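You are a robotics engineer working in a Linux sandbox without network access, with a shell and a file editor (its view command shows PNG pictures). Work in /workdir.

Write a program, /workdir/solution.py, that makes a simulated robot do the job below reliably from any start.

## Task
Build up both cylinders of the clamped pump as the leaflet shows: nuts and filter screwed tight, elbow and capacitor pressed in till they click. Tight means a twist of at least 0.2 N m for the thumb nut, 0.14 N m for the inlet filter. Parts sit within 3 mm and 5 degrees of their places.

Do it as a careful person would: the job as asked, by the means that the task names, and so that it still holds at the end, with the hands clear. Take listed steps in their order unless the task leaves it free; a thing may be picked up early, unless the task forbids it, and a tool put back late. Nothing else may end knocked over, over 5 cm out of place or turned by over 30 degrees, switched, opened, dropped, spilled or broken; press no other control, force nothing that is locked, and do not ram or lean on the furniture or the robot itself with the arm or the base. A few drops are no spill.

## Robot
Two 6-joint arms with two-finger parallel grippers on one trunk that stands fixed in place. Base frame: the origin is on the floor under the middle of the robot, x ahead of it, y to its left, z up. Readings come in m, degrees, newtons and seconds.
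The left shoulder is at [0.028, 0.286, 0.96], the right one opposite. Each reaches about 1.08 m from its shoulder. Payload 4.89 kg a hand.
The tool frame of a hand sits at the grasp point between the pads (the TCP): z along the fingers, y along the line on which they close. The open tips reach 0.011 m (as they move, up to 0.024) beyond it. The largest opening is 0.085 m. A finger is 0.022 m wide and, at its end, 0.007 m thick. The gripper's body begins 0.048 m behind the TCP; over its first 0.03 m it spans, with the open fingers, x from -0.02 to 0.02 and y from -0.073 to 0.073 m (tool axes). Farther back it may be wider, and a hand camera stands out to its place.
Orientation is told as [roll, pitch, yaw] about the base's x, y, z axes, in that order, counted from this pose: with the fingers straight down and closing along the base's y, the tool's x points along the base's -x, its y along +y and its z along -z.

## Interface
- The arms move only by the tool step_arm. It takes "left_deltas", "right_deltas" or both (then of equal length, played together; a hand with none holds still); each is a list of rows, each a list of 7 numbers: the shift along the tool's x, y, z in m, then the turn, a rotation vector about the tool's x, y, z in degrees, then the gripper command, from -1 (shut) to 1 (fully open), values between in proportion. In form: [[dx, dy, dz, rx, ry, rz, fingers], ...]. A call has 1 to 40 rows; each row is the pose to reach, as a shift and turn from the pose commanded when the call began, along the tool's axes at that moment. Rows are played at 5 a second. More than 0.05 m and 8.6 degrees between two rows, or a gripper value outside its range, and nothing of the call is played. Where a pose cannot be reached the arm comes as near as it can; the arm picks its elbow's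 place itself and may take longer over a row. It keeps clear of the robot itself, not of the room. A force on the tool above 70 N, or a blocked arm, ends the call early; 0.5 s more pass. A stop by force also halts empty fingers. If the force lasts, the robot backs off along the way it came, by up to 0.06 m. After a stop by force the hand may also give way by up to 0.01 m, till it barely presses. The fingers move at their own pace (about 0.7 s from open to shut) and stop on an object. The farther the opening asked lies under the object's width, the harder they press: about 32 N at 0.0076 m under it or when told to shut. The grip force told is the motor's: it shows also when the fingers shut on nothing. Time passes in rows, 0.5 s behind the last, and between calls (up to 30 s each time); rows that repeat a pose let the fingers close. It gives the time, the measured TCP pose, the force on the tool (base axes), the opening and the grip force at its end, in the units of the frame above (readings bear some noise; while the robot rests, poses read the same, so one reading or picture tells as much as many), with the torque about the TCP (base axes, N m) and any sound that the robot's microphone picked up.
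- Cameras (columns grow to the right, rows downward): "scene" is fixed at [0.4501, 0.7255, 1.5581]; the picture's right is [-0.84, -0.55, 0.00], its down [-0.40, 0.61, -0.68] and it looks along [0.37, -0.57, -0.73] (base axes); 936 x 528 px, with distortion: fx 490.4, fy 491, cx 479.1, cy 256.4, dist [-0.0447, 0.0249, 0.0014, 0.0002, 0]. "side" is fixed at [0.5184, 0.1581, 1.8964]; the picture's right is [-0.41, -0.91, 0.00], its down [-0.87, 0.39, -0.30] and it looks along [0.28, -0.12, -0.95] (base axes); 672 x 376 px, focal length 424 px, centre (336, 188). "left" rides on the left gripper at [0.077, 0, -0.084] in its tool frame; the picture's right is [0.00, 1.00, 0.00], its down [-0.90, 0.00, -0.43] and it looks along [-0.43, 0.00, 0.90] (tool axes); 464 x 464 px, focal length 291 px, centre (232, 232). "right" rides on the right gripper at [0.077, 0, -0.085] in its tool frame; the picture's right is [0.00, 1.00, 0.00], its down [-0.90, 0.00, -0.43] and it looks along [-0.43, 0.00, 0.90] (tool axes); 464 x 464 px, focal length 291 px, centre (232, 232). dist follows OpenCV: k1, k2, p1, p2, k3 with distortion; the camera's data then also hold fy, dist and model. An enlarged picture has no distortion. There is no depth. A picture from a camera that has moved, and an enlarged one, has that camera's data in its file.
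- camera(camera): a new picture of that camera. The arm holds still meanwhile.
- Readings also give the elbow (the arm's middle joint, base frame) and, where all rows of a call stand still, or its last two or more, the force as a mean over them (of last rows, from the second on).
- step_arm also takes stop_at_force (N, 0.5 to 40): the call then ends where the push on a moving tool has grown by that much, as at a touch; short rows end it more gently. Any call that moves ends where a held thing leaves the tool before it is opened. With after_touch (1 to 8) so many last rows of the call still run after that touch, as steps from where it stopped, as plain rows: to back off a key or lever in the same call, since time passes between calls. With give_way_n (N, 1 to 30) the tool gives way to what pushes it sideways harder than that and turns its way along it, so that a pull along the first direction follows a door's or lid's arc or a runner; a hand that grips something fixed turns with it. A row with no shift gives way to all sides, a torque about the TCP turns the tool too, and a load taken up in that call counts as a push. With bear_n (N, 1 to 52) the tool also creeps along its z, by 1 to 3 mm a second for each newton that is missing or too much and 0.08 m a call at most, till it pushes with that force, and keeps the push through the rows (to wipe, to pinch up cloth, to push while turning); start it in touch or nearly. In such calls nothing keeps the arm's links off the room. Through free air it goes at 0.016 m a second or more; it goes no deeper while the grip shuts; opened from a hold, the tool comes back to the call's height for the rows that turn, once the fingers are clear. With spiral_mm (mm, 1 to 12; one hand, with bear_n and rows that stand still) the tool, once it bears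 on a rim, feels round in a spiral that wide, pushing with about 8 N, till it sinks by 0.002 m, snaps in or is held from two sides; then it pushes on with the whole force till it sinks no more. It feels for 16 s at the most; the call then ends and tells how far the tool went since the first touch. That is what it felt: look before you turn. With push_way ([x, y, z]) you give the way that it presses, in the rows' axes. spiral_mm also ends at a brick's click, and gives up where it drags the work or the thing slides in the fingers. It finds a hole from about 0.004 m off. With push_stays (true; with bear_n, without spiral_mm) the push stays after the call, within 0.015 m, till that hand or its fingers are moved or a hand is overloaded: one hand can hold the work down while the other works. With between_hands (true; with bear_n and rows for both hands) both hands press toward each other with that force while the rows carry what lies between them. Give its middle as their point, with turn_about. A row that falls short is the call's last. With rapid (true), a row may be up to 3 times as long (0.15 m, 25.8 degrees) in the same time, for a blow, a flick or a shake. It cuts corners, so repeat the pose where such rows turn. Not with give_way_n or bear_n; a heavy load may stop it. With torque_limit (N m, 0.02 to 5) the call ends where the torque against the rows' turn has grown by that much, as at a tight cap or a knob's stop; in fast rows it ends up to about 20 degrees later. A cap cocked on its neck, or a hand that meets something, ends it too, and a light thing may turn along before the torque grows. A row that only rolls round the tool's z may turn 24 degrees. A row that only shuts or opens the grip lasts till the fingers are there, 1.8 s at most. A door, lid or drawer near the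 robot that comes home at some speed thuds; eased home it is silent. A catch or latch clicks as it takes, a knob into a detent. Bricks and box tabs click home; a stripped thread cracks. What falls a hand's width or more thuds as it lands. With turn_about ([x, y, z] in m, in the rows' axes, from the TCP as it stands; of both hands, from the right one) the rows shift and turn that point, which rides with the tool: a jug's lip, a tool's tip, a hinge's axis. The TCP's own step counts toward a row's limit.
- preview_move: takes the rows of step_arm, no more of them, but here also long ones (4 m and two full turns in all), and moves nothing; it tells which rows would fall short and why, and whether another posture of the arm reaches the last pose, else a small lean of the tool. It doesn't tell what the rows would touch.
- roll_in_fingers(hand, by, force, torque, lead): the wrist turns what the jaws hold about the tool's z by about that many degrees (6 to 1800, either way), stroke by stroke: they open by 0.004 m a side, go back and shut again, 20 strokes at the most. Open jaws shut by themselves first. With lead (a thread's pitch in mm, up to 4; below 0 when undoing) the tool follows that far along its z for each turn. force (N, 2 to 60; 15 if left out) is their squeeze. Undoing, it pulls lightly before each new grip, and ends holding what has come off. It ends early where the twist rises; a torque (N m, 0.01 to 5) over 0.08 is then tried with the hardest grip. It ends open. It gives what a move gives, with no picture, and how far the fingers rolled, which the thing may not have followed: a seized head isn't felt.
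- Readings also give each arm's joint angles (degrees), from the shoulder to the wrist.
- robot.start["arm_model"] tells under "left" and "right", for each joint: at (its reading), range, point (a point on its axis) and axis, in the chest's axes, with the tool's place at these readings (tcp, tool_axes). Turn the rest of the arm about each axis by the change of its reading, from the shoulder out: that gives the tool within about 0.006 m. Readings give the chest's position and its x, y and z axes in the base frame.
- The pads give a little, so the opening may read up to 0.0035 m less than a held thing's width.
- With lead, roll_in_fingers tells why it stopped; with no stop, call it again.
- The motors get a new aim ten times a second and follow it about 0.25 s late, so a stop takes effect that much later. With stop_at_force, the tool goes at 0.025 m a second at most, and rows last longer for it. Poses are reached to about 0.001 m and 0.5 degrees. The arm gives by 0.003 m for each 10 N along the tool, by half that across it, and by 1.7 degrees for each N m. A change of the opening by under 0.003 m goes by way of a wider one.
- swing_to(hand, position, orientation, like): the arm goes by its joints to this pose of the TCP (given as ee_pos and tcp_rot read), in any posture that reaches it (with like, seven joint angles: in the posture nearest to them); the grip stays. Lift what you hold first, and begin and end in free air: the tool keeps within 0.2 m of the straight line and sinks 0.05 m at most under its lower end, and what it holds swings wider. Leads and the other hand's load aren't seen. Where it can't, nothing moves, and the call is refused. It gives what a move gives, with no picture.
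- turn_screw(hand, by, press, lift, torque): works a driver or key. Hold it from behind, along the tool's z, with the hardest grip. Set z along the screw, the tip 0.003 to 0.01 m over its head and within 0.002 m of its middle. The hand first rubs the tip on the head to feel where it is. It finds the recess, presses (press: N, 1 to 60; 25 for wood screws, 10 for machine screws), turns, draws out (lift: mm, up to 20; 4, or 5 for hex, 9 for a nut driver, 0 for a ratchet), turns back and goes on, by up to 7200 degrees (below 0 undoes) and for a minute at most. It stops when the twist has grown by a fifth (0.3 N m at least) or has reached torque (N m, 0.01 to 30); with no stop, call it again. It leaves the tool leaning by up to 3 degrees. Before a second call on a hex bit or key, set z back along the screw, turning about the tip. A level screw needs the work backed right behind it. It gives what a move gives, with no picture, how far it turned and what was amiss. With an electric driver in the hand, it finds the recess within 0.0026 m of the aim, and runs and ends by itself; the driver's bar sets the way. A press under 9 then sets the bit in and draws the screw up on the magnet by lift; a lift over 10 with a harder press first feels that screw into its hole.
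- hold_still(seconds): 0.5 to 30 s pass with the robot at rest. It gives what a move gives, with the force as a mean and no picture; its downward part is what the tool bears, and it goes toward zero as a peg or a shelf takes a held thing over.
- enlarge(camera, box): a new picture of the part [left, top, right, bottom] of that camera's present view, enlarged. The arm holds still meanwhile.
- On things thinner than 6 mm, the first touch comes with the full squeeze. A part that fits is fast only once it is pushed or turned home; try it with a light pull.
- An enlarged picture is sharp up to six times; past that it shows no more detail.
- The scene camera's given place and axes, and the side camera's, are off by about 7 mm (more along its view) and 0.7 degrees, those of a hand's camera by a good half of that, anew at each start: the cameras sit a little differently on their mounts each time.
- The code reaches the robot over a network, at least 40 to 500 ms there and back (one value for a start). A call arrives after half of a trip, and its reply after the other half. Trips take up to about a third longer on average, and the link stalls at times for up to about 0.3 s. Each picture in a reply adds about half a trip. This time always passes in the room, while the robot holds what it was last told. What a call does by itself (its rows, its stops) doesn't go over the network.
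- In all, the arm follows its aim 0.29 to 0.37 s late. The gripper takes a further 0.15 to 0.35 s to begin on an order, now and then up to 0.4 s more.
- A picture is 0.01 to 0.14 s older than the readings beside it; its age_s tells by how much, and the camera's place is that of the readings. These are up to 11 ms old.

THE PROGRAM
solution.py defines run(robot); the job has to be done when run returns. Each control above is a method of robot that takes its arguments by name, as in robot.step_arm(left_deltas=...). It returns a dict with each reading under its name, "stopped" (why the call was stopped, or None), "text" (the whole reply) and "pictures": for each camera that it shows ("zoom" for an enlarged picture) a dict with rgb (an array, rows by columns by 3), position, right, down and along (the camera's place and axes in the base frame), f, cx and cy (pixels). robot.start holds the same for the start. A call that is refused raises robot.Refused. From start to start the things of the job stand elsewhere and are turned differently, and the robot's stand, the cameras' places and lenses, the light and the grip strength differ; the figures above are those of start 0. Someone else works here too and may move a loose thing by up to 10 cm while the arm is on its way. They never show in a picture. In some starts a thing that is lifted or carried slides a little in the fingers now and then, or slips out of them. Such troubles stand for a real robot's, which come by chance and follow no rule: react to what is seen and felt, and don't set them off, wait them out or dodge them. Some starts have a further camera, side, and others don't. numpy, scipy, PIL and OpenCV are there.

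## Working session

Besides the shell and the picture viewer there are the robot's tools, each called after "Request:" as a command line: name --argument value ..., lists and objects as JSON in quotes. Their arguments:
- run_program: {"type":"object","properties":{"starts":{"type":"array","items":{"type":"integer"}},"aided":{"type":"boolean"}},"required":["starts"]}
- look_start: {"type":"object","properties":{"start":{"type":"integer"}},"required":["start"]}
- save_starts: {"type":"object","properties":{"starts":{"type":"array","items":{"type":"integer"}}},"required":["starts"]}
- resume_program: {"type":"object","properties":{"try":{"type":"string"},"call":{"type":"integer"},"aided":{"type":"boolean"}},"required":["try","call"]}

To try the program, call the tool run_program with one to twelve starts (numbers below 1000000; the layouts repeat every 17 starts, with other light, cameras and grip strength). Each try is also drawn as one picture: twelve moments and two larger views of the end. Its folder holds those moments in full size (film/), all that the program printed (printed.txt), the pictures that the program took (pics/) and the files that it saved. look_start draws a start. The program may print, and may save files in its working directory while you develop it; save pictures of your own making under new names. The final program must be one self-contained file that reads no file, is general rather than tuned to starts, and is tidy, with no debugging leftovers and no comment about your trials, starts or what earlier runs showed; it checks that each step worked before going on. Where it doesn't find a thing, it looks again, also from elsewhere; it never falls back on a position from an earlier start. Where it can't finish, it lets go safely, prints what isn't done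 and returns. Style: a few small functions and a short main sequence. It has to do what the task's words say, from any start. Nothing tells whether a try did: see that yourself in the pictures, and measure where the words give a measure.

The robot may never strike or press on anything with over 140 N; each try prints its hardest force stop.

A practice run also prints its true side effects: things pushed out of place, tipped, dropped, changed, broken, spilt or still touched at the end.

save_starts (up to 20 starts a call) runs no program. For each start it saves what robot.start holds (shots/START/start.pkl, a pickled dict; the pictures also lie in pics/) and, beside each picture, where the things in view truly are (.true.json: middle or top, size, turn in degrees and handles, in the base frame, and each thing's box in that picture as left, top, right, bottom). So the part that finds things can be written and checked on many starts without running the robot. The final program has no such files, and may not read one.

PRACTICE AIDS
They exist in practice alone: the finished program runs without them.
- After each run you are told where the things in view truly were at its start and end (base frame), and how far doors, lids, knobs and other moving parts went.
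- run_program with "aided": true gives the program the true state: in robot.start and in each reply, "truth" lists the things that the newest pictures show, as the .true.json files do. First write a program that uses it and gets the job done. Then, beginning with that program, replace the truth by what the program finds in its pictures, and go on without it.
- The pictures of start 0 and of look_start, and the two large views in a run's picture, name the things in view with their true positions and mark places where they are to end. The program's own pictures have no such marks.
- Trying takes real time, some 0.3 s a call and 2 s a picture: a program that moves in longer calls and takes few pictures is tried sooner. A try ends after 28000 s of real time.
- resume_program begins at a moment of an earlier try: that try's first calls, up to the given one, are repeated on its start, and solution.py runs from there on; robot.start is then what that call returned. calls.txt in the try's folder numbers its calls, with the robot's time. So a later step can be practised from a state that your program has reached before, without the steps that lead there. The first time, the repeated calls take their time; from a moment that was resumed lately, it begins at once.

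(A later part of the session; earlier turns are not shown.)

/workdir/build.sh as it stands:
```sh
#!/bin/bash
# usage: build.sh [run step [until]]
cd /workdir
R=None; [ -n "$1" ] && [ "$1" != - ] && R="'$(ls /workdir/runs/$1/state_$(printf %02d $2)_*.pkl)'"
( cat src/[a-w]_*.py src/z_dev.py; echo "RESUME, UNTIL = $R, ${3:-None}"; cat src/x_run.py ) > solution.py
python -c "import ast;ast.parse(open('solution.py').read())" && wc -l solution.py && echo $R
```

```bash
cd /workdir && cat src/d_arm.py src/e_bench.py src/f_survey.py
```

```text
# ---------------------------------------------------------------- the arms

class Trouble(Exception):
    """A step did not work out."""


WRIST, WRIST_LINK, ARM_OFFSET, STRETCH = 0.242, 0.1, 0.134, 0.806
WIDEST = 0.085
SIGHT = np.array([0.0, -np.sin(np.radians(15)), np.cos(np.radians(15))])    # clear of the fingers in the picture


def tip_reach(opening):
    """How far the finger tips reach beyond the TCP."""
    return 0.024 - 0.058 + np.sqrt(0.058 ** 2 - (opening / 2 - 0.0055) ** 2)


@cache
def hand_balls(opening):
    """The fingers, and the rest of the hand, as balls in the tool's frame."""
    tip, side = tip_reach(opening) / MM, opening / 2 / MM
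    fingers = [(x, way * (side + 3.5), tip - back, 4) for way in (-1, 1) for x in (-7.5, 0, 7.5) for back in range(4, 37, 8)]
    links = np.linspace((0, side + 12, tip - 47, 15), (0, side / 4 + 37, -68, 21), 3)
    body = [(0, 0, -68, 22), (0, 0, -135, 39), (0, 0, -165, 42), (0, 0, -195, 42), (80, 0, -94, 21), (50, 0, -108, 12)]
    body += [(26 * np.cos(angle), 26 * np.sin(angle), -108, 13) for angle in np.radians(range(0, 360, 30))]
    body += [(-49, y, z, 7) for y in (-12, 0, 12) for z in (-84, -97, -110)]
    return np.array(fingers) * MM, np.vstack([links, links * (1, -1, 1, 1), body]) * MM


def lean_and_spin(tool):
    """Splits a tool's orientation into its lean from straight down and its turn about the vertical."""
    axis = np.cross(-UP, tool[:3, 2])
    lean = unit(axis) * np.degrees(np.arctan2(np.linalg.norm(axis), -tool[2, 2]))
    return lean, yaw_of(pose(turn=-lean) @ tool @ DOWN)


class Arm:
    def __init__(self, robot, name):
        self.robot, self.name = robot, name
        self.side = 1 if name == "left" else -1
        self.base = np.add(robot.start["chest position"], robot.start["arm_model"][name]["point"][0])
        self.sounds = []
        self.read(robot.start)
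        self.aim = self.now
        self.opening = WIDEST
        picture = robot.start["pictures"][name]
        self.mount = np.linalg.solve(self.now, camera_of(picture))
        self.focal, self.size = picture["f"], picture["rgb"].shape[0]

    def read(self, reply):
        self.reply = reply
        self.sounds += re.findall(r"\w+", " ".join(re.findall(r"heard: (.*)", reply["text"])))
        self.now = pose(reply[self.name + "_ee_pos"])
        self.now[:3, :3] = Rotation.from_euler("xyz", reply[self.name + "_tcp_rot"], degrees=True).as_matrix()
        self.now = self.now @ DOWN
        self.gap = reply[self.name + "_finger_gap"]
        self.force = np.array(reply.get(self.name + "_mean force", reply[self.name + "_wrist_force"]))

    def joints(self, tool):
        """For a tool pose: the arm's pan, its sideways axis, and the two middles of its wrist."""
        wrist = tool[:3, 3] - WRIST * tool[:3, 2]
        x, y, _ = wrist - self.base
        pan = np.arctan2(y, x) + self.side * np.arcsin(min(1.0, ARM_OFFSET / np.hypot(x, y)))
        sideways = np.array([-np.sin(pan), np.cos(pan), 0.0])
        return np.degrees(pan), sideways, wrist, wrist - WRIST_LINK * unit(np.cross(tool[:3, 2], sideways))

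    def overreach(self, tool):
        _, sideways, _, inner = self.joints(tool)
        return np.linalg.norm(inner + self.side * ARM_OFFSET * sideways - self.base) - STRETCH

    def roll(self, tool):
        """The angle of the last joint."""
        _, _, wrist, inner = self.joints(tool)
        link = unit(wrist - inner)
        return np.degrees(np.arctan2(-tool[:3, 1] @ link, tool[:3, 1] @ np.cross(link, tool[:3, 2])))

    def reaches(self, tool):
        return self.overreach(tool) < 0 and abs(self.roll(tool)) < 170

    def drawn_in(self, tool):
        """The pose, drawn toward the shoulder as far as it has to be."""
        while self.overreach(tool) > 0:
            tool = pose(unit((self.base - tool[:3, 3]) * (1, 1, 0)) * 0.005) @ tool
        return tool

    def balls(self, tool, opening):
        """The fingers, and the rest of the arm, as balls: rows of a middle and a radius."""
        _, sideways, wrist, inner = self.joints(tool)
        joint = inner + self.side * ARM_OFFSET * sideways
        forearm = [joint + unit(self.base - joint) * way for way in np.arange(0.04, 0.25, 0.04)]
        links = np.vstack([np.linspace(wrist, 1.2 * inner - 0.2 * wrist, 5), np.linspace(inner, 1.15 * joint - 0.15 * inner, 6), forearm])
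        fingers, body = (np.c_[carry(tool, balls[:, :3]), balls[:, 3]] for balls in hand_balls(opening))
        return fingers, np.vstack([body, np.c_[links, np.full(len(links), 0.044)]])

    def path(self, start, goal, stride):
        """Poses on the straight way, turning the way that the last joint allows."""
        ends = []
        for tool in (start, goal):
            lean, spin = lean_and_spin(tool)
            about = self.joints(tool)[0] + self.roll(tool)
            ends.append(np.r_[tool[:3, 3], lean, about + wrapped(spin - about)])
        change = ends[1] - ends[0]
        turn = np.linalg.norm(change[3:6]) + abs(change[6])
        count = int(max(np.linalg.norm(change[:3]) / stride, turn / 8)) + 1
        return [pose(at[:3], at[3:6]) @ spun(at[6]) @ DOWN for at in np.linspace(*ends, count + 1)[1:]]

    def play(self, poses, **options):
        """Plays poses as rows. Gives why the robot stopped, or None."""
        for first in range(0, len(poses), 21):
            batch, start = poses[first:first + 21], self.aim
            fingers = 2 * self.opening / WIDEST - 1
            rows = [[*between(start, tool).tolist(), fingers] for tool in batch]
            self.read(self.robot.step_arm(**{self.name + "_deltas": rows}, **options))
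            self.aim = self.commanded(start, batch[-1], options)
            if self.reply["stopped"]:
                return self.reply["stopped"]
        return None

    def commanded(self, start, goal, options):
        """The commanded pose after a call: the rows of the next one count from there."""
        way, miss = (goal - start)[:3, 3], between(goal, self.now)
        if self.reply["stopped"] and "stop_at_force" in options:
            return pose(unit(way) * ((self.now - goal)[:3, 3] @ unit(way))) @ goal
        if self.reply["stopped"] or "bear_n" in options or np.linalg.norm(miss[:3]) > 0.005:
            return self.now
        return goal @ pose(0.25 * miss[:3], 0.5 * miss[3:]) if np.linalg.norm(way) > 0.05 else goal

    def move(self, *goals, stride=0.045, **options):
        poses = []
        for start, goal in zip((self.aim,) + goals, goals):
            poses += self.path(start, goal, stride)
        return self.play(poses, **options)

    def go(self, *goals):
        """A move through free air."""
        for way in (goals, goals[-1:]):
            stopped = self.move(*way)
            if stopped:
                break
            if np.linalg.norm(between(goals[-1], self.now)[:3]) < 0.005:
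                return
            note("not arrived", between(goals[-1], self.now))
        raise Trouble(f"the {self.name} arm did not arrive ({stopped})")

    def settle(self, goal, within):
        """A short move through free air, made again till the tool stands truly over the goal."""
        for _ in range(5):
            if self.move(goal, stride=0.01):
                raise Trouble(f"the {self.name} arm was stopped ({self.reply['stopped']})")
            miss = (self.now - goal)[:3, 3]
            self.aim = pose(miss) @ goal
            if np.linalg.norm(miss * (1, 1, 0.5)) < within:
                break

    def grip(self, opening):
        self.opening = min(opening, WIDEST)
        return self.play([self.aim])

    def look(self, point, half):
        """An enlarged view of the place within `half` of a point."""
        camera = self.now @ self.mount
        x, y, depth = carry(np.linalg.inv(camera), point)
        reach = float(np.clip(self.focal * half / depth, self.size / 12, self.size / 2 - 1))
        middle = np.clip(self.size / 2 + self.focal * np.array([x, y]) / depth, reach, self.size - reach)
        box = np.r_[middle - reach, middle + reach].tolist()
        return View(self.robot.enlarge(camera=self.name, box=box)["pictures"]["zoom"], camera)

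    def facing(self, point, distance, slant, spin):
        """The tool pose from which the camera sees a point, its line of sight slanting away from the shoulder."""
        outward = unit((point - self.base) * (1, 1, 0))
        sight = outward * np.sin(np.radians(slant)) - UP * np.cos(np.radians(slant))
        tool = spun(np.degrees(np.arctan2(outward[1], outward[0])) + spin) @ DOWN
        tool[:3, :3] = Rotation.align_vectors(sight, (tool @ self.mount)[:3, :3] @ SIGHT)[0].as_matrix() @ tool[:3, :3]
        return pose(point - distance * sight - (tool @ self.mount)[:3, 3]) @ tool

    def steepest_view(self, point, distance, spins, least_slant=0, aside=0.0):
        """The steepest view in reach with one of these spins, as (slant, tool pose)."""
        for slant in range(least_slant, 61, 5):
            for spin in spins:
                tool = self.facing(point, distance, slant, spin) @ pose((0, aside, 0))
                if self.reaches(tool):
                    return slant, tool
        return 90, None


# ---------------------------------------------------------------- the bench

USUAL_BENCH = 0.72          # only where the search for the pump begins
PISTON = 150.5 * MM
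CYLINDER = LEFT * MM
LEVEL = 0.3                 # at this height over the bench a hand clears everything on it


@dataclass(eq=False)
class Part:
    name: str
    frame: np.ndarray
    grade: float
    fitted: bool = False
    failed: tuple = ()          # tool poses at which a grip on it did not work


class Bench:
    """What is known of the room, and the arms that work in it."""

    def __init__(self, robot):
        self.robot = robot
        self.arms = [Arm(robot, "left"), Arm(robot, "right")]
        self.busy = list(self.arms)
        self.pump = None
        self.parts = []
        self.scenery = self.bare = np.zeros((0, 3))

    @property
    def top(self):
        return USUAL_BENCH if self.pump is None else self.pump[2, 3]

    def travel(self, arm, goal):
        """Takes an arm to a pose over everything on the bench, with the other arm out of the way."""
        for other in [other for other in self.busy if other is not arm]:
            self.busy.remove(other)
            self.hop(other, pose(other.base + (0.42, 0.2 * other.side, 0.14)) @ DOWN)
        self.busy = [arm]
        self.hop(arm, goal)

    def hop(self, arm, goal):
        ways = [self.above(arm, end) for end in (arm.aim, goal) if end[2, 3] < self.top + LEVEL]
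        arm.go(*ways, goal)

    def above(self, arm, tool):
        return arm.drawn_in(raised(tool, self.top + LEVEL - tool[2, 3]))

    def loose(self, name):
        """The best sightings of a kind, as many as are not yet on the pump."""
        same = [part for part in self.parts if part.name == name]
        return sorted((part for part in same if not part.fitted),
                      key=lambda part: -part.grade)[:KINDS[name].count - sum(part.fitted for part in same)]

    def known(self):
        return [part for part in self.parts if part.fitted] + [part for name in KINDS for part in self.loose(name)]

    def look_at(self, point, distance, half, spins=(0, 50, -50, 100, -100, 150, -150), least_slant=0):
        """A view of a place, by the hand that sees it most steeply."""
        views = [(*arm.steepest_view(point, distance, spins, least_slant), arm) for arm in self.arms]
        slant, tool, arm = min(views, key=lambda view: view[0] + 12 * (view[2] not in self.busy))
        if tool is None:
            raise Trouble("a place is out of sight")
        self.travel(arm, tool)
        return arm.look(point, half)

    def on_pump(self, x, y, z=0.0):
        return carry(self.pump, (x, y, z))


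def orange_places(pictures):
    """The middles of the largest orange patches at bench height, where the pump's base may be."""
    grid = np.stack(np.meshgrid(np.arange(0.1, 1.3, 0.01), np.arange(-1.1, 1.1, 0.01), USUAL_BENCH), -1)[:, :, 0]
    votes = np.zeros(grid.shape[:2])
    for picture in pictures.values():
        view = View(picture, camera_of(picture))
        hue, saturation, _ = cv2.split(cv2.cvtColor(view.colours(grid) / 255, cv2.COLOR_RGB2HSV))
        votes += view.shows(grid) & (abs(hue - 22) < 9) & (saturation > 0.4)
    votes = ndimage.gaussian_filter(np.minimum(votes, 1.5), 8)
    peaks = (votes == ndimage.maximum_filter(votes, 25)) & (votes > 0.02)
    return grid[peaks][np.argsort(-votes[peaks])]


def piston_pair(view, centre, half):
    """The middles of both pistons, the left one as seen from the robot first, or None."""
    found = [fit(view, EDGES["piston"][:1], frame, (0.01, 0.01, 0.0001, 0.01, 0.01, 0.01), MM)[0][:3, 3]
             for mark, frame in sightings(view, EDGES["piston"], centre, half, 0, 4, rise=2 * MM) if mark > 0.4]
    for a in found:
        for b in found:
            if abs(np.linalg.norm(a - b) - 2 * CYLINDER) < 0.012 and np.cross(a, a - b)[2] > 0:
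                return a, b
    return None


def pump_frame(left, right):
    return pose((left + right) / 2 - PISTON * UP) @ spun(np.degrees(np.arctan2(right[0] - left[0], left[1] - right[1])))


def find_pump(bench):
    for distance, slant in ((0.33, 0), (0.4, 25)):
        for place in orange_places(bench.robot.start["pictures"])[:3]:
            view = bench.look_at(place + PISTON * UP, distance, 0.145, least_slant=slant)
            for rise in (0, 0.025, -0.025, 0.05, -0.05):
                pair = piston_pair(view, place + (PISTON + rise) * UP, 0.15)
                if pair:
                    bench.pump = pump_frame(*pair)
                    return
    raise Trouble("the pump was not found")


CALIBRATION_VIEWS = [(-110, 0.24, 0, 0), (-45, 0.26, 30, 0), (0, 0.33, 0, 0.13), (0, 0.33, 0, -0.13), (45, 0.24, 15, 0),
                     (120, 0.24, 0, 0), (80, 0.3, 25, 0), (0, 0.33, 15, 0.1), (0, 0.33, 15, -0.1), (-80, 0.33, 20, 0)]


def calibrate(bench, arm):
    """Looks at the pistons from several sides and solves for the camera's mount and the pump's pose."""
    centre, seen = bench.on_pump(0, 0, PISTON), []
    pistons = np.array([[0, CYLINDER, PISTON], [0, -CYLINDER, PISTON]])

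    def misses(guess):
        mount = arm.mount @ pose(guess[:3], guess[3:6])
        places = carry(bench.pump @ pose(guess[6:9], (0, 0, guess[9])), pistons)
        sideways = [np.cross(carry(np.linalg.inv(tool @ mount), places), rays) for tool, rays in seen]
        return np.r_[np.ravel(sideways) / MM, guess[:3] / 0.05, guess[3:6] / 5]

    for spin, distance, slant, aside in CALIBRATION_VIEWS:
        tools = (arm.steepest_view(centre, distance + more, (spin,), slant, aside)[1] for more in (0, 0.08, 0.16, 0.24))
        tool = next((tool for tool in tools if tool is not None), None)
        if tool is None:
            continue
        bench.travel(arm, tool)
        view = arm.look(centre, 0.11)
        keep(view, 'calibrate', tool=arm.now, hand=arm.name, pump=bench.pump, mount=arm.mount)
        pair = piston_pair(view, centre, 0.11)
        if pair:
            seen.append((arm.now, unit(carry(np.linalg.inv(view.camera), pair))))
        if len(seen) >= 6:
            result = least_squares(misses, np.zeros(10), loss="soft_l1", f_scale=0.2, x_scale="jac")
            note("calibrate", arm.name, len(seen), "rms", result.fun.std(), "max", abs(result.fun).max(), result.x * [1e3, 1e3, 1e3, 1, 1, 1, 1e3, 1e3, 1e3, 1])
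            if abs(result.fun).max() < 0.6 or len(seen) > 7:
                arm.mount = arm.mount @ pose(result.x[:3], result.x[3:6])
                arm.pump = bench.pump @ pose(result.x[6:9], (0, 0, result.x[9]))
                return
    raise Trouble(f"the {arm.name} camera could not be calibrated")


# ---------------------------------------------------------------- finding the parts and what is in the way

STATIONS = [(-0.1, 0.42), (-0.1, 0.14), (0.18, 0.42), (0.18, 0.14), (0.18, -0.14), (0.18, -0.42), (-0.1, -0.42), (-0.1, -0.14)]
MORE_STATIONS = [(0.06, -0.28), (0.3, -0.26), (0.26, 0), (0.06, 0.28), (0.04, 0.56), (-0.22, 0.28), (-0.22, 0),
                 (-0.22, -0.28), (0.04, -0.56), (0.3, -0.52)]
CELL = 3 * MM
SURE = 0.74         # the grade of a sighting that needs no second look


def size_of(name):
    kind = KINDS[name]
    return max(np.hypot(kind.width, kind.length * (kind.turns > 0)), kind.height) / 2 * MM


def middle_of(name, frame):
    return carry(frame, (0, 0, KINDS[name].height / 2 * MM))


def find_near(view, name, frame):
    """The pose of an upright part near this one, turned as nearly like it as its shape allows, or None."""
    found = sightings(view, EDGES[name], frame[:3, 3], size_of(name) + 0.015, KINDS[name].turns, 3, rise=0.3 * MM)
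    note("find", name, *[(round(mark, 2), ((at - frame)[:3, 3] * 1e3).round(1).tolist(), round(wrapped(yaw_of(at) - yaw_of(frame)), 1)) for mark, at in found[:2]])
    if not found or found[0][0] < 0.5:
        return None
    turns = KINDS[name].turns or 1e-6
    return found[0][1] @ spun(turns * round(wrapped(yaw_of(frame) - yaw_of(found[0][1])) / turns))


def take_stock(bench, centre, distance, half):
    """Looks at a place on the bench and notes the loose parts there."""
    view = bench.look_at(centre, distance, half)
    keep(view, "survey", centre=centre, pump=bench.pump)
    note_parts(bench, view, centre, 1.15 * half)
    return view


def note_parts(bench, view, centre, half):
    for name, kind in KINDS.items():
        if sum(part.fitted for part in bench.parts if part.name == name) == kind.count:
            continue
        for mark, frame in sightings(view, EDGES[name], centre + kind.perch * MM * UP, half, kind.turns, kind.count + 4):
            rivals = [part for part in bench.parts if not part.fitted and apart(part.frame, frame) < 0.018]
            if mark > 0.5 and all(part.grade < mark for part in rivals):
                bench.parts = [part for part in bench.parts if part not in rivals] + [Part(name, frame, mark)]


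def all_found(bench):
    """Takes a closer look at each doubtful sighting, and tells whether every part is accounted for."""
    while doubtful := [part for part in bench.known() if part.grade < SURE]:
        part = doubtful[0]
        view = bench.look_at(part.frame[:3, 3], 0.3, size_of(part.name) + 0.03)
        keep(view, "doubt " + part.name, name=part.name, frame=part.frame, found=[])
        part.frame, part.grade = find_near(view, part.name, part.frame), SURE
        if part.frame is None:
            bench.parts.remove(part)
    return len(bench.known()) == len(LEAFLET)


def survey(bench):
    """Looks the bench over, and from further places as long as a part is missing."""
    views = [take_stock(bench, bench.on_pump(x, y), 0.47, 0.21) for x, y in STATIONS]
    for x, y in MORE_STATIONS:
        if all_found(bench):
            break
        views.append(take_stock(bench, bench.on_pump(x, y), 0.47, 0.21))
    chart(bench, views)


def solid(frame, width, length, height, round_=False):
    """Points on the skin of an upright box or cylinder (sizes in mm)."""
    x, y, z = np.meshgrid(*(np.linspace(low, 1, int(size / 5) + 2) for low, size in ((-1, width), (-1, length), (0, height))))
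    outward = np.maximum(abs(x), abs(y))
    scale = outward / (np.hypot(x, y) + 1e-9) if round_ else 1
    points = np.stack([x * scale * width / 2, y * scale * length / 2, z * height], axis=-1)
    return carry(frame, points[(outward == 1) | (z == 1)] * MM)


def part_solid(part):
    kind = KINDS[part.name]
    return solid(part.frame, kind.width, kind.length, kind.height, kind.turns == 0)


def pump_solid(pump):
    pieces = [(-18, 0, 164, 248, 12, False), (0, 0, 130, 160, 32, False), (0, 0, 92, 216, 100, False), (-68, 0, 38, 38, 73, True)]
    for y in (LEFT, RIGHT):
        pieces += [(0, y, 86, 56, 122, False), (0, y, 42, 42, 151, True), (34, y, 6, 6, 197, True), (-34, y, 6, 6, 197, True)]
    return np.vstack([solid(pump @ pose((x * MM, y * MM, 0)), *sizes) for x, y, *sizes in pieces])


def chart(bench, views):
    """Tells the bare green bench from what stands on it besides the parts: low trays, and the leaning leaflet."""
    local = np.stack(np.meshgrid(np.arange(-0.35, 0.5, CELL), np.arange(-0.7, 0.7, CELL), 0.0), axis=-1)[:, :, 0]
    grid = carry(bench.pump, local)
    green, other = np.zeros((2,) + grid.shape[:2], bool)
    for view in views:
        hue, saturation, _ = cv2.split(cv2.cvtColor(view.colours(grid) / 255, cv2.COLOR_RGB2HSV))
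        parts = np.zeros(view.rgb.shape[:2], np.uint8)
        for part in bench.known():
            cv2.fillConvexPoly(parts, cv2.convexHull(view.pixels(part_solid(part)).astype(np.int32)), 1)
        parts = cv2.remap(cv2.dilate(parts, np.ones((9, 9))), view.pixels(grid).astype(np.float32), None, cv2.INTER_NEAREST)
        shown, is_green = view.shows(grid), (abs(hue - 140) < 45) & (saturation > 0.2)
        green |= shown & is_green
        other |= shown & ~is_green & (parts == 0)
    covered = ndimage.binary_opening(other & ~green, iterations=2)
    wide = ndimage.distance_transform_edt(ndimage.distance_transform_edt(~green) * CELL < 0.075) * CELL < 0.11
    behind = local[covered & wide & (local[..., 0] > 0.2)]
    leaflet = []
    for y in np.unique(behind[:, 1]):
        front = behind[behind[:, 1] == y, 0].min()
        if front < np.percentile(behind[:, 0], 2) + 0.04:
            leaflet += [(front + 0.55 * z, y, z) for z in np.arange(0, 0.27, 0.006)]
    low = local[covered & ~(wide & (local[..., 0] < -0.1))] + 12 * MM * UP
    bench.scenery = np.vstack([pump_solid(bench.pump), carry(bench.pump, np.vstack([low, *leaflet]))])
    bench.bare = grid[ndimage.distance_transform_edt(green) * CELL > 0.05]
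```

```bash
cd /workdir && cat src/g_plan.py src/h_hands.py src/z_dev.py src/x_run.py
```

```text
# ---------------------------------------------------------------- choosing a grip

SPARE = 0.008       # the open fingers stand this much wider than the part
HOVER = 0.09


@dataclass
class Hold:
    tool: np.ndarray        # the tool's pose in the part's frame
    width: float
    cost: float


@dataclass
class Plan:
    cost: float
    part: Part
    arm: Arm
    hold: Hold
    start: np.ndarray       # the part's pose where it is picked up
    end: np.ndarray         # the part's pose where it is let go
    seat: Seat = None       # none for a stop on the bench


def holds(name, upright=False):
    """The ways to grip a part. A hand that leans reaches farther."""
    kind = KINDS[name]
    ways = [(kind.width, 0, 90), (kind.width, 0, -90)][:1 + (kind.turns == 360)]
    ways += [(30, 7, 0), (30, 7, 180)] if name == "elbow" else []
    tilts = [0] if upright else range(-42, 43, 7)
    rolls = range(-40, 41, 10) if name == "pipe" else [0]
    for (width, middle, yaw), tilt, roll in product(ways, tilts, rolls):
        height = kind.tips + 6 * np.cos(np.radians(tilt)) + 11 * abs(np.sin(np.radians(tilt)))
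        pads = pose((0, middle * MM, height * MM), (0, roll, 0)) @ spun(yaw) @ DOWN @ pose(turn=(0, tilt, 0))
        yield Hold(pads @ pose((0, 0, 6 * MM - tip_reach(width * MM))), width * MM, (tilt ** 2 + roll ** 2) / 400 + middle / 7)


def likenesses(frame, name):
    return [frame @ spun(yaw) for yaw in range(0, 360, KINDS[name].turns or 15)]


def hover(arm, tool):
    return arm.drawn_in(raised(tool, HOVER))


class Room:
    """Everything that a hand has to keep clear of while it handles one part."""

    def __init__(self, bench, part, more=()):
        self.bench, self.part = bench, part
        self.underfoot = (8 - min(KINDS[part.name].tips, 2)) * MM
        others = [other for other in bench.known() if other is not part] + list(more)
        self.points = cKDTree(np.vstack([bench.scenery] + [part_solid(other) for other in others]))

    def gaps(self, arm, hold, tools):
        """How near the fingers, and the rest of the arm, come to anything but what lies under the tips."""
        fingers, body = map(np.vstack, zip(*(arm.balls(tool, hold.width + SPARE) for tool in tools)))
        fingers[:, 2] += self.underfoot
        gaps = [np.min(self.points.query(balls[:, :3], distance_upper_bound=0.075)[0] - balls[:, 3]) for balls in (fingers, body)]
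        return gaps[0], min(gaps[1], np.min(body[:, 2] - body[:, 3]) - self.bench.top)

    def risk(self, arm, hold, tools):
        fingers, body = self.gaps(arm, hold, tools)
        failed = sum(np.linalg.norm(between(tool, tools[-1]) * [1e3, 1e3, 1e3, 1, 1, 1]) < 12 for tool in self.part.failed)
        return 4 * max(0, 1 - fingers / 0.008) ** 2 + 8 * max(0, 1 - body / 0.02) ** 2 + 3 * failed + abs(arm.roll(tools[-1])) / 300

    def best(self, arm, hold, frames, lift=0.02):
        """Of these poses of the part, the one that is safest to come to with this hold, as (risk, pose)."""
        options = [(self.risk(arm, hold, [frame @ hold.tool]), k) for k, frame in enumerate(frames)
                   if arm.reaches(raised(frame @ hold.tool, lift))]
        best = (np.inf, None)
        for least, k in sorted(options):
            if least >= best[0]:
                break
            tool = frames[k] @ hold.tool
            way = arm.path(self.bench.above(arm, tool), hover(arm, tool), 0.04) + arm.path(hover(arm, tool), tool, 0.03)
            risk = self.risk(arm, hold, way)
            best = (risk, frames[k]) if risk < best[0] else best
        return best

    def grips(self, upright=False):
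        """The ways to pick the part up, as plans without an end, the safest first."""
        plans = []
        for arm, hold in product(self.bench.arms, holds(self.part.name, upright)):
            risk, start = self.best(arm, hold, likenesses(self.part.frame, self.part.name))
            plans.append(Plan(risk + hold.cost + 0.3 * (arm not in self.bench.busy), self.part, arm, hold, start, None))
        return sorted((plan for plan in plans if plan.start is not None), key=lambda plan: plan.cost)

    def complete(self, grips, ends, lift=0.02):
        """The safest of these plans, ending at one of these poses."""
        best = Plan(np.inf, *[None] * 5)
        for plan in grips:
            if plan.cost < best.cost:
                risk, end = self.best(plan.arm, plan.hold, ends, lift)
                best = min(best, replace(plan, cost=plan.cost + risk, end=end), key=lambda plan: plan.cost)
        return best


def free_spots(bench, part, arm):
    """A few bare places on the bench, far from other things, that this arm reaches from straight above."""
    others = [part_solid(other) for other in bench.known() if other is not part] + [pump_solid(bench.pump)]
    spots = bench.bare[::7]
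    crowding = np.maximum(0, 0.11 - cKDTree(np.vstack(others)[:, :2]).query(spots[:, :2])[0])
    stretch = np.maximum(0, np.linalg.norm((spots - arm.base)[:, :2], axis=1) - 0.82)
    way = np.linalg.norm(spots - part.frame[:3, 3], axis=1)
    costs = 20 * crowding + 50 * stretch + way + 9 * (way < 0.04)
    for _ in range(3):
        spot = spots[np.argmin(costs)]
        costs[np.linalg.norm(spots - spot, axis=1) < 0.08] += 9
        yield spot


def to_bench(bench, part, seat, grips=None):
    """A plan that stands a part where it is easier to get at, turned about as it has to go on."""
    room, end = Room(bench, part), bench.pump @ seat.frame
    nearer = min(bench.arms, key=lambda arm: apart(pose(arm.base), end))
    yaws = range(0, 360, 30) if KINDS[part.name].turns == 0 else [
        yaw_of(like) + more for like in likenesses(end, part.name) for more in (-50, 0, 50)]
    stops = [pose(spot) @ spun(yaw) for spot in free_spots(bench, part, nearer) for yaw in yaws]
    return room.complete(grips or room.grips(), stops)


def to_seat(bench, part, seat):
    room = Room(bench, part)
    ends = likenesses(bench.pump @ seat.frame, seat.name)
    return replace(room.complete(room.grips(upright=seat.twist > 0), ends, seat.entry * MM + 0.01), seat=seat)


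def choose(bench, seat):
    """The safest way to bring a part to its seat, if need be by a stop on the bench."""
    def cost(plan):
        return plan.cost + 4 * (plan.seat is None)

    plans = [to_seat(bench, part, seat) for part in bench.loose(seat.name)]
    if all(plan.cost > 4 for plan in plans):
        plans += [to_bench(bench, part, seat) for part in bench.loose(seat.name)]
    if all(plan.cost == np.inf for plan in plans):
        raise Trouble(f"no {seat.name} is within reach")
    return min(plans, key=cost)


def walled_in(bench):
    """The loose parts that will be much harder to get at once the pump has grown, with their seats, the easiest first."""
    found = []
    for part in bench.known():
        if apart(part.frame, bench.pump) < 0.3:
            turn = max(k for k, seat in enumerate(LEAFLET) if seat.name == part.name)
            built = [Part(seat.name, bench.pump @ seat.frame, 1) for seat in LEAFLET[:turn]]
            now, then = (min((plan.cost for plan in Room(bench, part, more).grips()), default=np.inf) for more in ((), built))
            if then > max(now + 1, 3):
                found.append((now, part, LEAFLET[turn]))
    return [move[1:] for move in sorted(found, key=lambda move: move[0])]
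# ---------------------------------------------------------------- picking up and putting on

class Job:
    """One part's way from the bench to where a plan takes it."""

    def __init__(self, bench, plan):
        self.bench, self.plan = bench, plan
        self.arm, self.part, self.name = plan.arm, plan.part, plan.part.name
        self.held = np.linalg.inv(plan.hold.tool)       # the part's pose in the tool's frame

    def look(self, frame, margin):
        return self.arm.look(middle_of(self.name, frame), size_of(self.name) + margin)

    def holding(self):
        return self.arm.opening == 0 and abs(self.arm.gap - self.plan.hold.width) < 0.004

    def tool(self, height):
        """The tool's pose with the part so many mm over the end of its way."""
        return raised(self.plan.end, height * MM) @ np.linalg.inv(self.held)

    def height(self):
        note("at", (between(self.plan.end, self.arm.now @ self.held) * [1e3, 1e3, 1e3, 1, 1, 1]).round(1), self.arm.force, self.arm.sounds)
        return (self.arm.now - self.tool(0))[2, 3] / MM

    def pick(self):
        arm, hold, kind = self.arm, self.plan.hold, KINDS[self.name]
        arm.opening = hold.width + SPARE
        self.bench.travel(arm, hover(arm, self.plan.start @ hold.tool))
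        view = self.look(self.plan.start, 0.015)
        frame = find_near(view, self.name, self.plan.start)
        keep(view, "spot " + self.name, name=self.name, frame=self.plan.start, found=[(0, frame)] * (frame is not None), truth=arm.robot.truth, tool=arm.now)
        if frame is None or np.linalg.norm(between(self.plan.start, frame) * [1e3, 1e3, 1e3, 1, 1, 1]) > 8:
            raise Trouble(f"the {self.name} is not where it was")
        tool = frame @ hold.tool
        self.part.frame = frame
        self.part.failed += (tool,)
        arm.settle(raised(tool, (kind.height - kind.tips + 10) * MM), 1.2 * MM)
        if arm.move(tool, stride=0.003, stop_at_force=5):
            tool = raised(arm.aim, MM)
            if (tool - frame @ hold.tool)[2, 3] > (kind.height - kind.tips - 9) * MM:
                raise Trouble(f"the hand met something on the way to the {self.name}")
        arm.settle(tool, 0.7 * MM)
        arm.grip(0)
        if not self.holding():
            raise Trouble(f"the fingers closed to {arm.gap:.3f} m on the {self.name}")
        self.held[(0, 2), 3] = np.linalg.solve(arm.now, frame)[(0, 2), 3]
        self.part.failed = ()
        if arm.move(raised(tool, 0.02), stride=0.007):
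            raise Trouble(f"the {self.name} could not be lifted")
        self.see_grip()
        arm.go(hover(arm, tool))

    def see_grip(self):
        """Sees how the part lies in the fingers: it can slide along the pads, and turn on them."""
        frame = self.arm.now @ self.held
        view = self.look(frame, 0.012)
        axes = abs(self.held[:3, :3].T)
        play = np.r_[axes @ (2 * MM, 0.5 * MM, 2 * MM), axes @ (0.3, 3, 0.3)]
        fitted, seen = fit(view, EDGES[self.name], frame, play, 3 * MM)
        keep(view, "hand " + self.name, name=self.name, frame=frame, found=[(grade(seen), fitted)], tool=self.arm.now, truth=self.arm.robot.truth)
        note("in hand", self.name, seen.round(2), (between(frame, fitted) * [1e3, 1e3, 1e3, 1, 1, 1]).round(1))
        self.held = np.linalg.solve(self.arm.now, fitted)

    def carry(self, height):
        """Brings the part so many mm over the end of its way."""
        self.bench.travel(self.arm, self.tool(height + 14))
        if not self.holding():
            raise Trouble(f"the {self.name} has slipped out")
        self.see_grip()
        self.arm.settle(self.tool(height), 0.4 * MM)

    def feel_in(self, force):
        self.arm.play([self.arm.aim] * 3, bear_n=force, spiral_mm=3, push_way=(-self.arm.aim[2, :3]).tolist())

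    def put_on(self):
        arm, seat = self.arm, self.plan.seat
        self.carry(seat.entry + 2.5)
        self.height()
        arm.sounds = []
        free = max(0.7 - KINDS[self.name].tips, 0)      # thin parts fall the last of the way, as the tips reach under them
        if not arm.move(self.tool(seat.entry - 4), stride=0.001, stop_at_force=3):
            arm.move(self.tool(free or -2), stride=0.002, stop_at_force=4)
        if self.height() > free + 1.5 or seat.click and "snap" not in arm.sounds:
            self.feel_in(10)
        if seat.click:
            self.press()
        if seat.twist:
            self.screw()
        elif self.height() > free + 2:
            keep(self.look(self.plan.end, 0.03), "blocked " + self.name, name=self.name, frame=self.plan.end, found=[], truth=arm.robot.truth)
            raise Trouble(f"the {self.name} did not go down")

    def press(self):
        for force in (12, 20, 28):
            if "snap" not in self.arm.sounds:
                self.arm.move(raised(self.arm.aim, -0.012), stride=0.001, stop_at_force=force)
                self.height()
        if "snap" not in self.arm.sounds:
            raise Trouble(f"the {self.name} did not click")

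    def screw(self):
        arm = self.arm
        self.height()
        for _ in range(6):
            arm.read(arm.robot.roll_in_fingers(hand=arm.name, by=1800, lead=1, torque=1.4 * self.plan.seat.twist))
            arm.aim, arm.opening = arm.now, arm.gap
            self.height()
            if arm.reply["stopped"]:
                break
        if "torque asked" not in (arm.reply["stopped"] or ""):
            raise Trouble(f"the {self.name} did not come tight ({arm.reply['stopped']})")

    def set_down(self):
        self.carry(4)
        self.arm.move(self.tool(-3), stride=0.0007, stop_at_force=2)
        self.height()

    def let_go(self):
        arm = self.arm
        arm.grip(self.plan.hold.width + SPARE)
        arm.move(raised(arm.aim, 0.02), stride=0.007)
        arm.go(hover(arm, raised(arm.aim, -0.02)))

    def check(self):
        view = self.look(self.plan.end, 0.015)
        keep(view, "done " + self.name, name=self.name, frame=self.plan.end, found=[(0, self.plan.end)], truth=self.arm.robot.truth, seat=self.plan.seat is not None)
        note("truth", near_truth(self.arm.robot.truth, self.bench.pump, self.plan.end), self.arm.sounds)

    def do(self):
        self.pick()
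        if self.plan.seat:
            self.put_on()
        else:
            self.set_down()
        self.let_go()
        self.check()
        self.part.frame, self.part.fitted = self.plan.end, self.plan.seat is not None

    def recover(self):
        """Leaves the hand empty and in free air, and finds out where the part is."""
        arm, bench = self.arm, self.bench
        place = (arm.now @ self.held)[:3, 3]
        if self.holding():
            arm.move(raised(arm.aim, 0.03), stride=0.003)
            self.plan = to_bench(bench, self.part, self.plan.seat or LEAFLET[0], [replace(self.plan, seat=None)])
            self.set_down()
            place = self.plan.end[:3, 3]
        self.let_go()
        bench.parts.remove(self.part)
        take_stock(bench, place * (1, 1, 0) + bench.top * UP, 0.4, 0.17)
        for part in bench.loose(self.name):
            part.failed = self.part.failed
        if not all_found(bench):
            survey(bench)


def attempt(bench, plan):
    note("PLAN", plan.part.name, plan.arm.name, round(plan.cost, 1), "seat" if plan.seat else "STAGE", "lean", lean_and_spin(plan.start @ plan.hold.tool)[0].round(), plan.start[:3, 3].round(3), plan.arm.reply["clock"])
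    job = Job(bench, plan)
    try:
        job.do()
    except Trouble as trouble:
        note("TROUBLE", trouble)
        for camera in ("scene",):
            p = bench.robot.camera(camera=camera)["pictures"][camera]
            keep(View(p, camera_of(p)), "trouble", truth=bench.robot.truth)
        job.recover()
    return job.part.fitted


def build(bench, seat):
    if not any(attempt(bench, choose(bench, seat)) for _ in range(6)):
        raise Trouble(f"the {seat.name} did not go on")


import pickle, os, time
_K = [0]
_LOG = open("log.txt", "a")
def _fmt(a):
    return " ".join(str(np.round(x, 4).tolist()) if isinstance(x, (np.ndarray, float)) else str(x) for x in a)
def note(*a):
    _LOG.write("# " + _fmt(a) + "\n"); _LOG.flush()
def keep(view, tag, **more):
    _K[0] += 1
    os.makedirs("views", exist_ok=True)
    ok, png = cv2.imencode(".png", view.rgb)
    note("view", _K[0], tag)
    pickle.dump(dict(png=png, camera=view.camera, f=view.focal, middle=view.middle, tag=tag, **more), open("views/%03d_%s.pkl" % (_K[0], tag.replace(" ", "_")), "wb"))
class Logged:
    def __init__(self, robot):
        self._r, self.start, self.Refused, self._n = robot, robot.start, robot.Refused, 0
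        self.truth = robot.start.get("truth")
    def __getattr__(self, name):
        def call(**given):
            reply = getattr(self._r, name)(**given)
            self._n += 1
            self.truth = reply.get("truth", self.truth)
            short = {k: (f"{len(v)} rows, last {np.round(v[-1], 4).tolist()}" if k.endswith("deltas") else v) for k, v in given.items()}
            hand = given.get("hand") or given.get("camera") or next((k[:-7] for k in given if k.endswith("deltas")), "left")
            other = "right" if hand == "left" else "left"
            lines = [l for l in reply["text"].split("\n") if l.strip() and not l.startswith((other + "_", "chest", hand + "_elbow", "truth"))]
            _LOG.write(f"[{self._n}] {name} {short}\n" + ("" if name == "enlarge" else "    " + " | ".join(l.replace(hand + "_", "") for l in lines)[:1200] + "\n")); _LOG.flush()
            return reply
        return call
def near_truth(truth, pump, end):
    out = []
    for t in (truth.get("things", []) if isinstance(truth, dict) else truth) or []:
        local = carry(np.linalg.inv(pump), t["centre"]) * 1e3
        if np.linalg.norm(np.array(t["centre"][:2]) - end[:2, 3]) < 0.02 and abs(t["foot_top_z"][0] - end[2, 3]) < 0.009:
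            out.append(f"{t['name'].split()[-1]} {local[:2].round().tolist()} z{[round(z * 1e3 - 720) for z in t['foot_top_z']]} y{t['yaw']} t{t['tilt']}")
    return "; ".join(out)
def snapshot(bench, done):
    arms = [{k: v for k, v in vars(a).items() if k not in ("robot", "reply")} for a in bench.arms]
    rest = {k: v for k, v in vars(bench).items() if k not in ("robot", "arms", "busy", "parts")}
    state = dict(arms=arms, rest=rest, busy=[bench.arms.index(a) for a in bench.busy], parts=[vars(p) for p in bench.parts], done=done, n=bench.robot._n)
    pickle.dump(state, open(f"state_{done:02d}_{bench.robot._n}.pkl", "wb"))
def restore(robot, path):
    state = pickle.load(open(path, "rb"))
    bench = Bench.__new__(Bench)
    vars(bench).update(state["rest"], robot=robot, arms=[], parts=[Part(**p) for p in state["parts"]])
    for a in state["arms"]:
        arm = Arm.__new__(Arm)
        vars(arm).update(a, robot=robot)
        bench.arms.append(arm)
    bench.busy = [bench.arms[k] for k in state["busy"]]
    robot._n = state["n"]
    return bench, state["done"]
def run(robot):
    robot = Logged(robot)
    if RESUME:
        bench, done = restore(robot, RESUME)
    else:
        bench, done = Bench(robot), 0
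        find_pump(bench)
        for arm in sorted(bench.arms, key=lambda arm: arm not in bench.busy):
            calibrate(bench, arm)
            note("pump", arm.name, arm.pump[:3, 3], yaw_of(arm.pump), arm.reply["clock"])
        bench.pump = min(bench.arms, key=lambda arm: np.linalg.norm(arm.base - bench.pump[:3, 3])).pump
        survey(bench)
        for part, seat in walled_in(bench):
            attempt(bench, to_bench(bench, part, seat))
    for k, seat in list(enumerate(LEAFLET))[done:UNTIL]:
        snapshot(bench, k)
        build(bench, seat)
```

```bash
cd /workdir && ./build.sh -
```

```text
1234 solution.py
None
```

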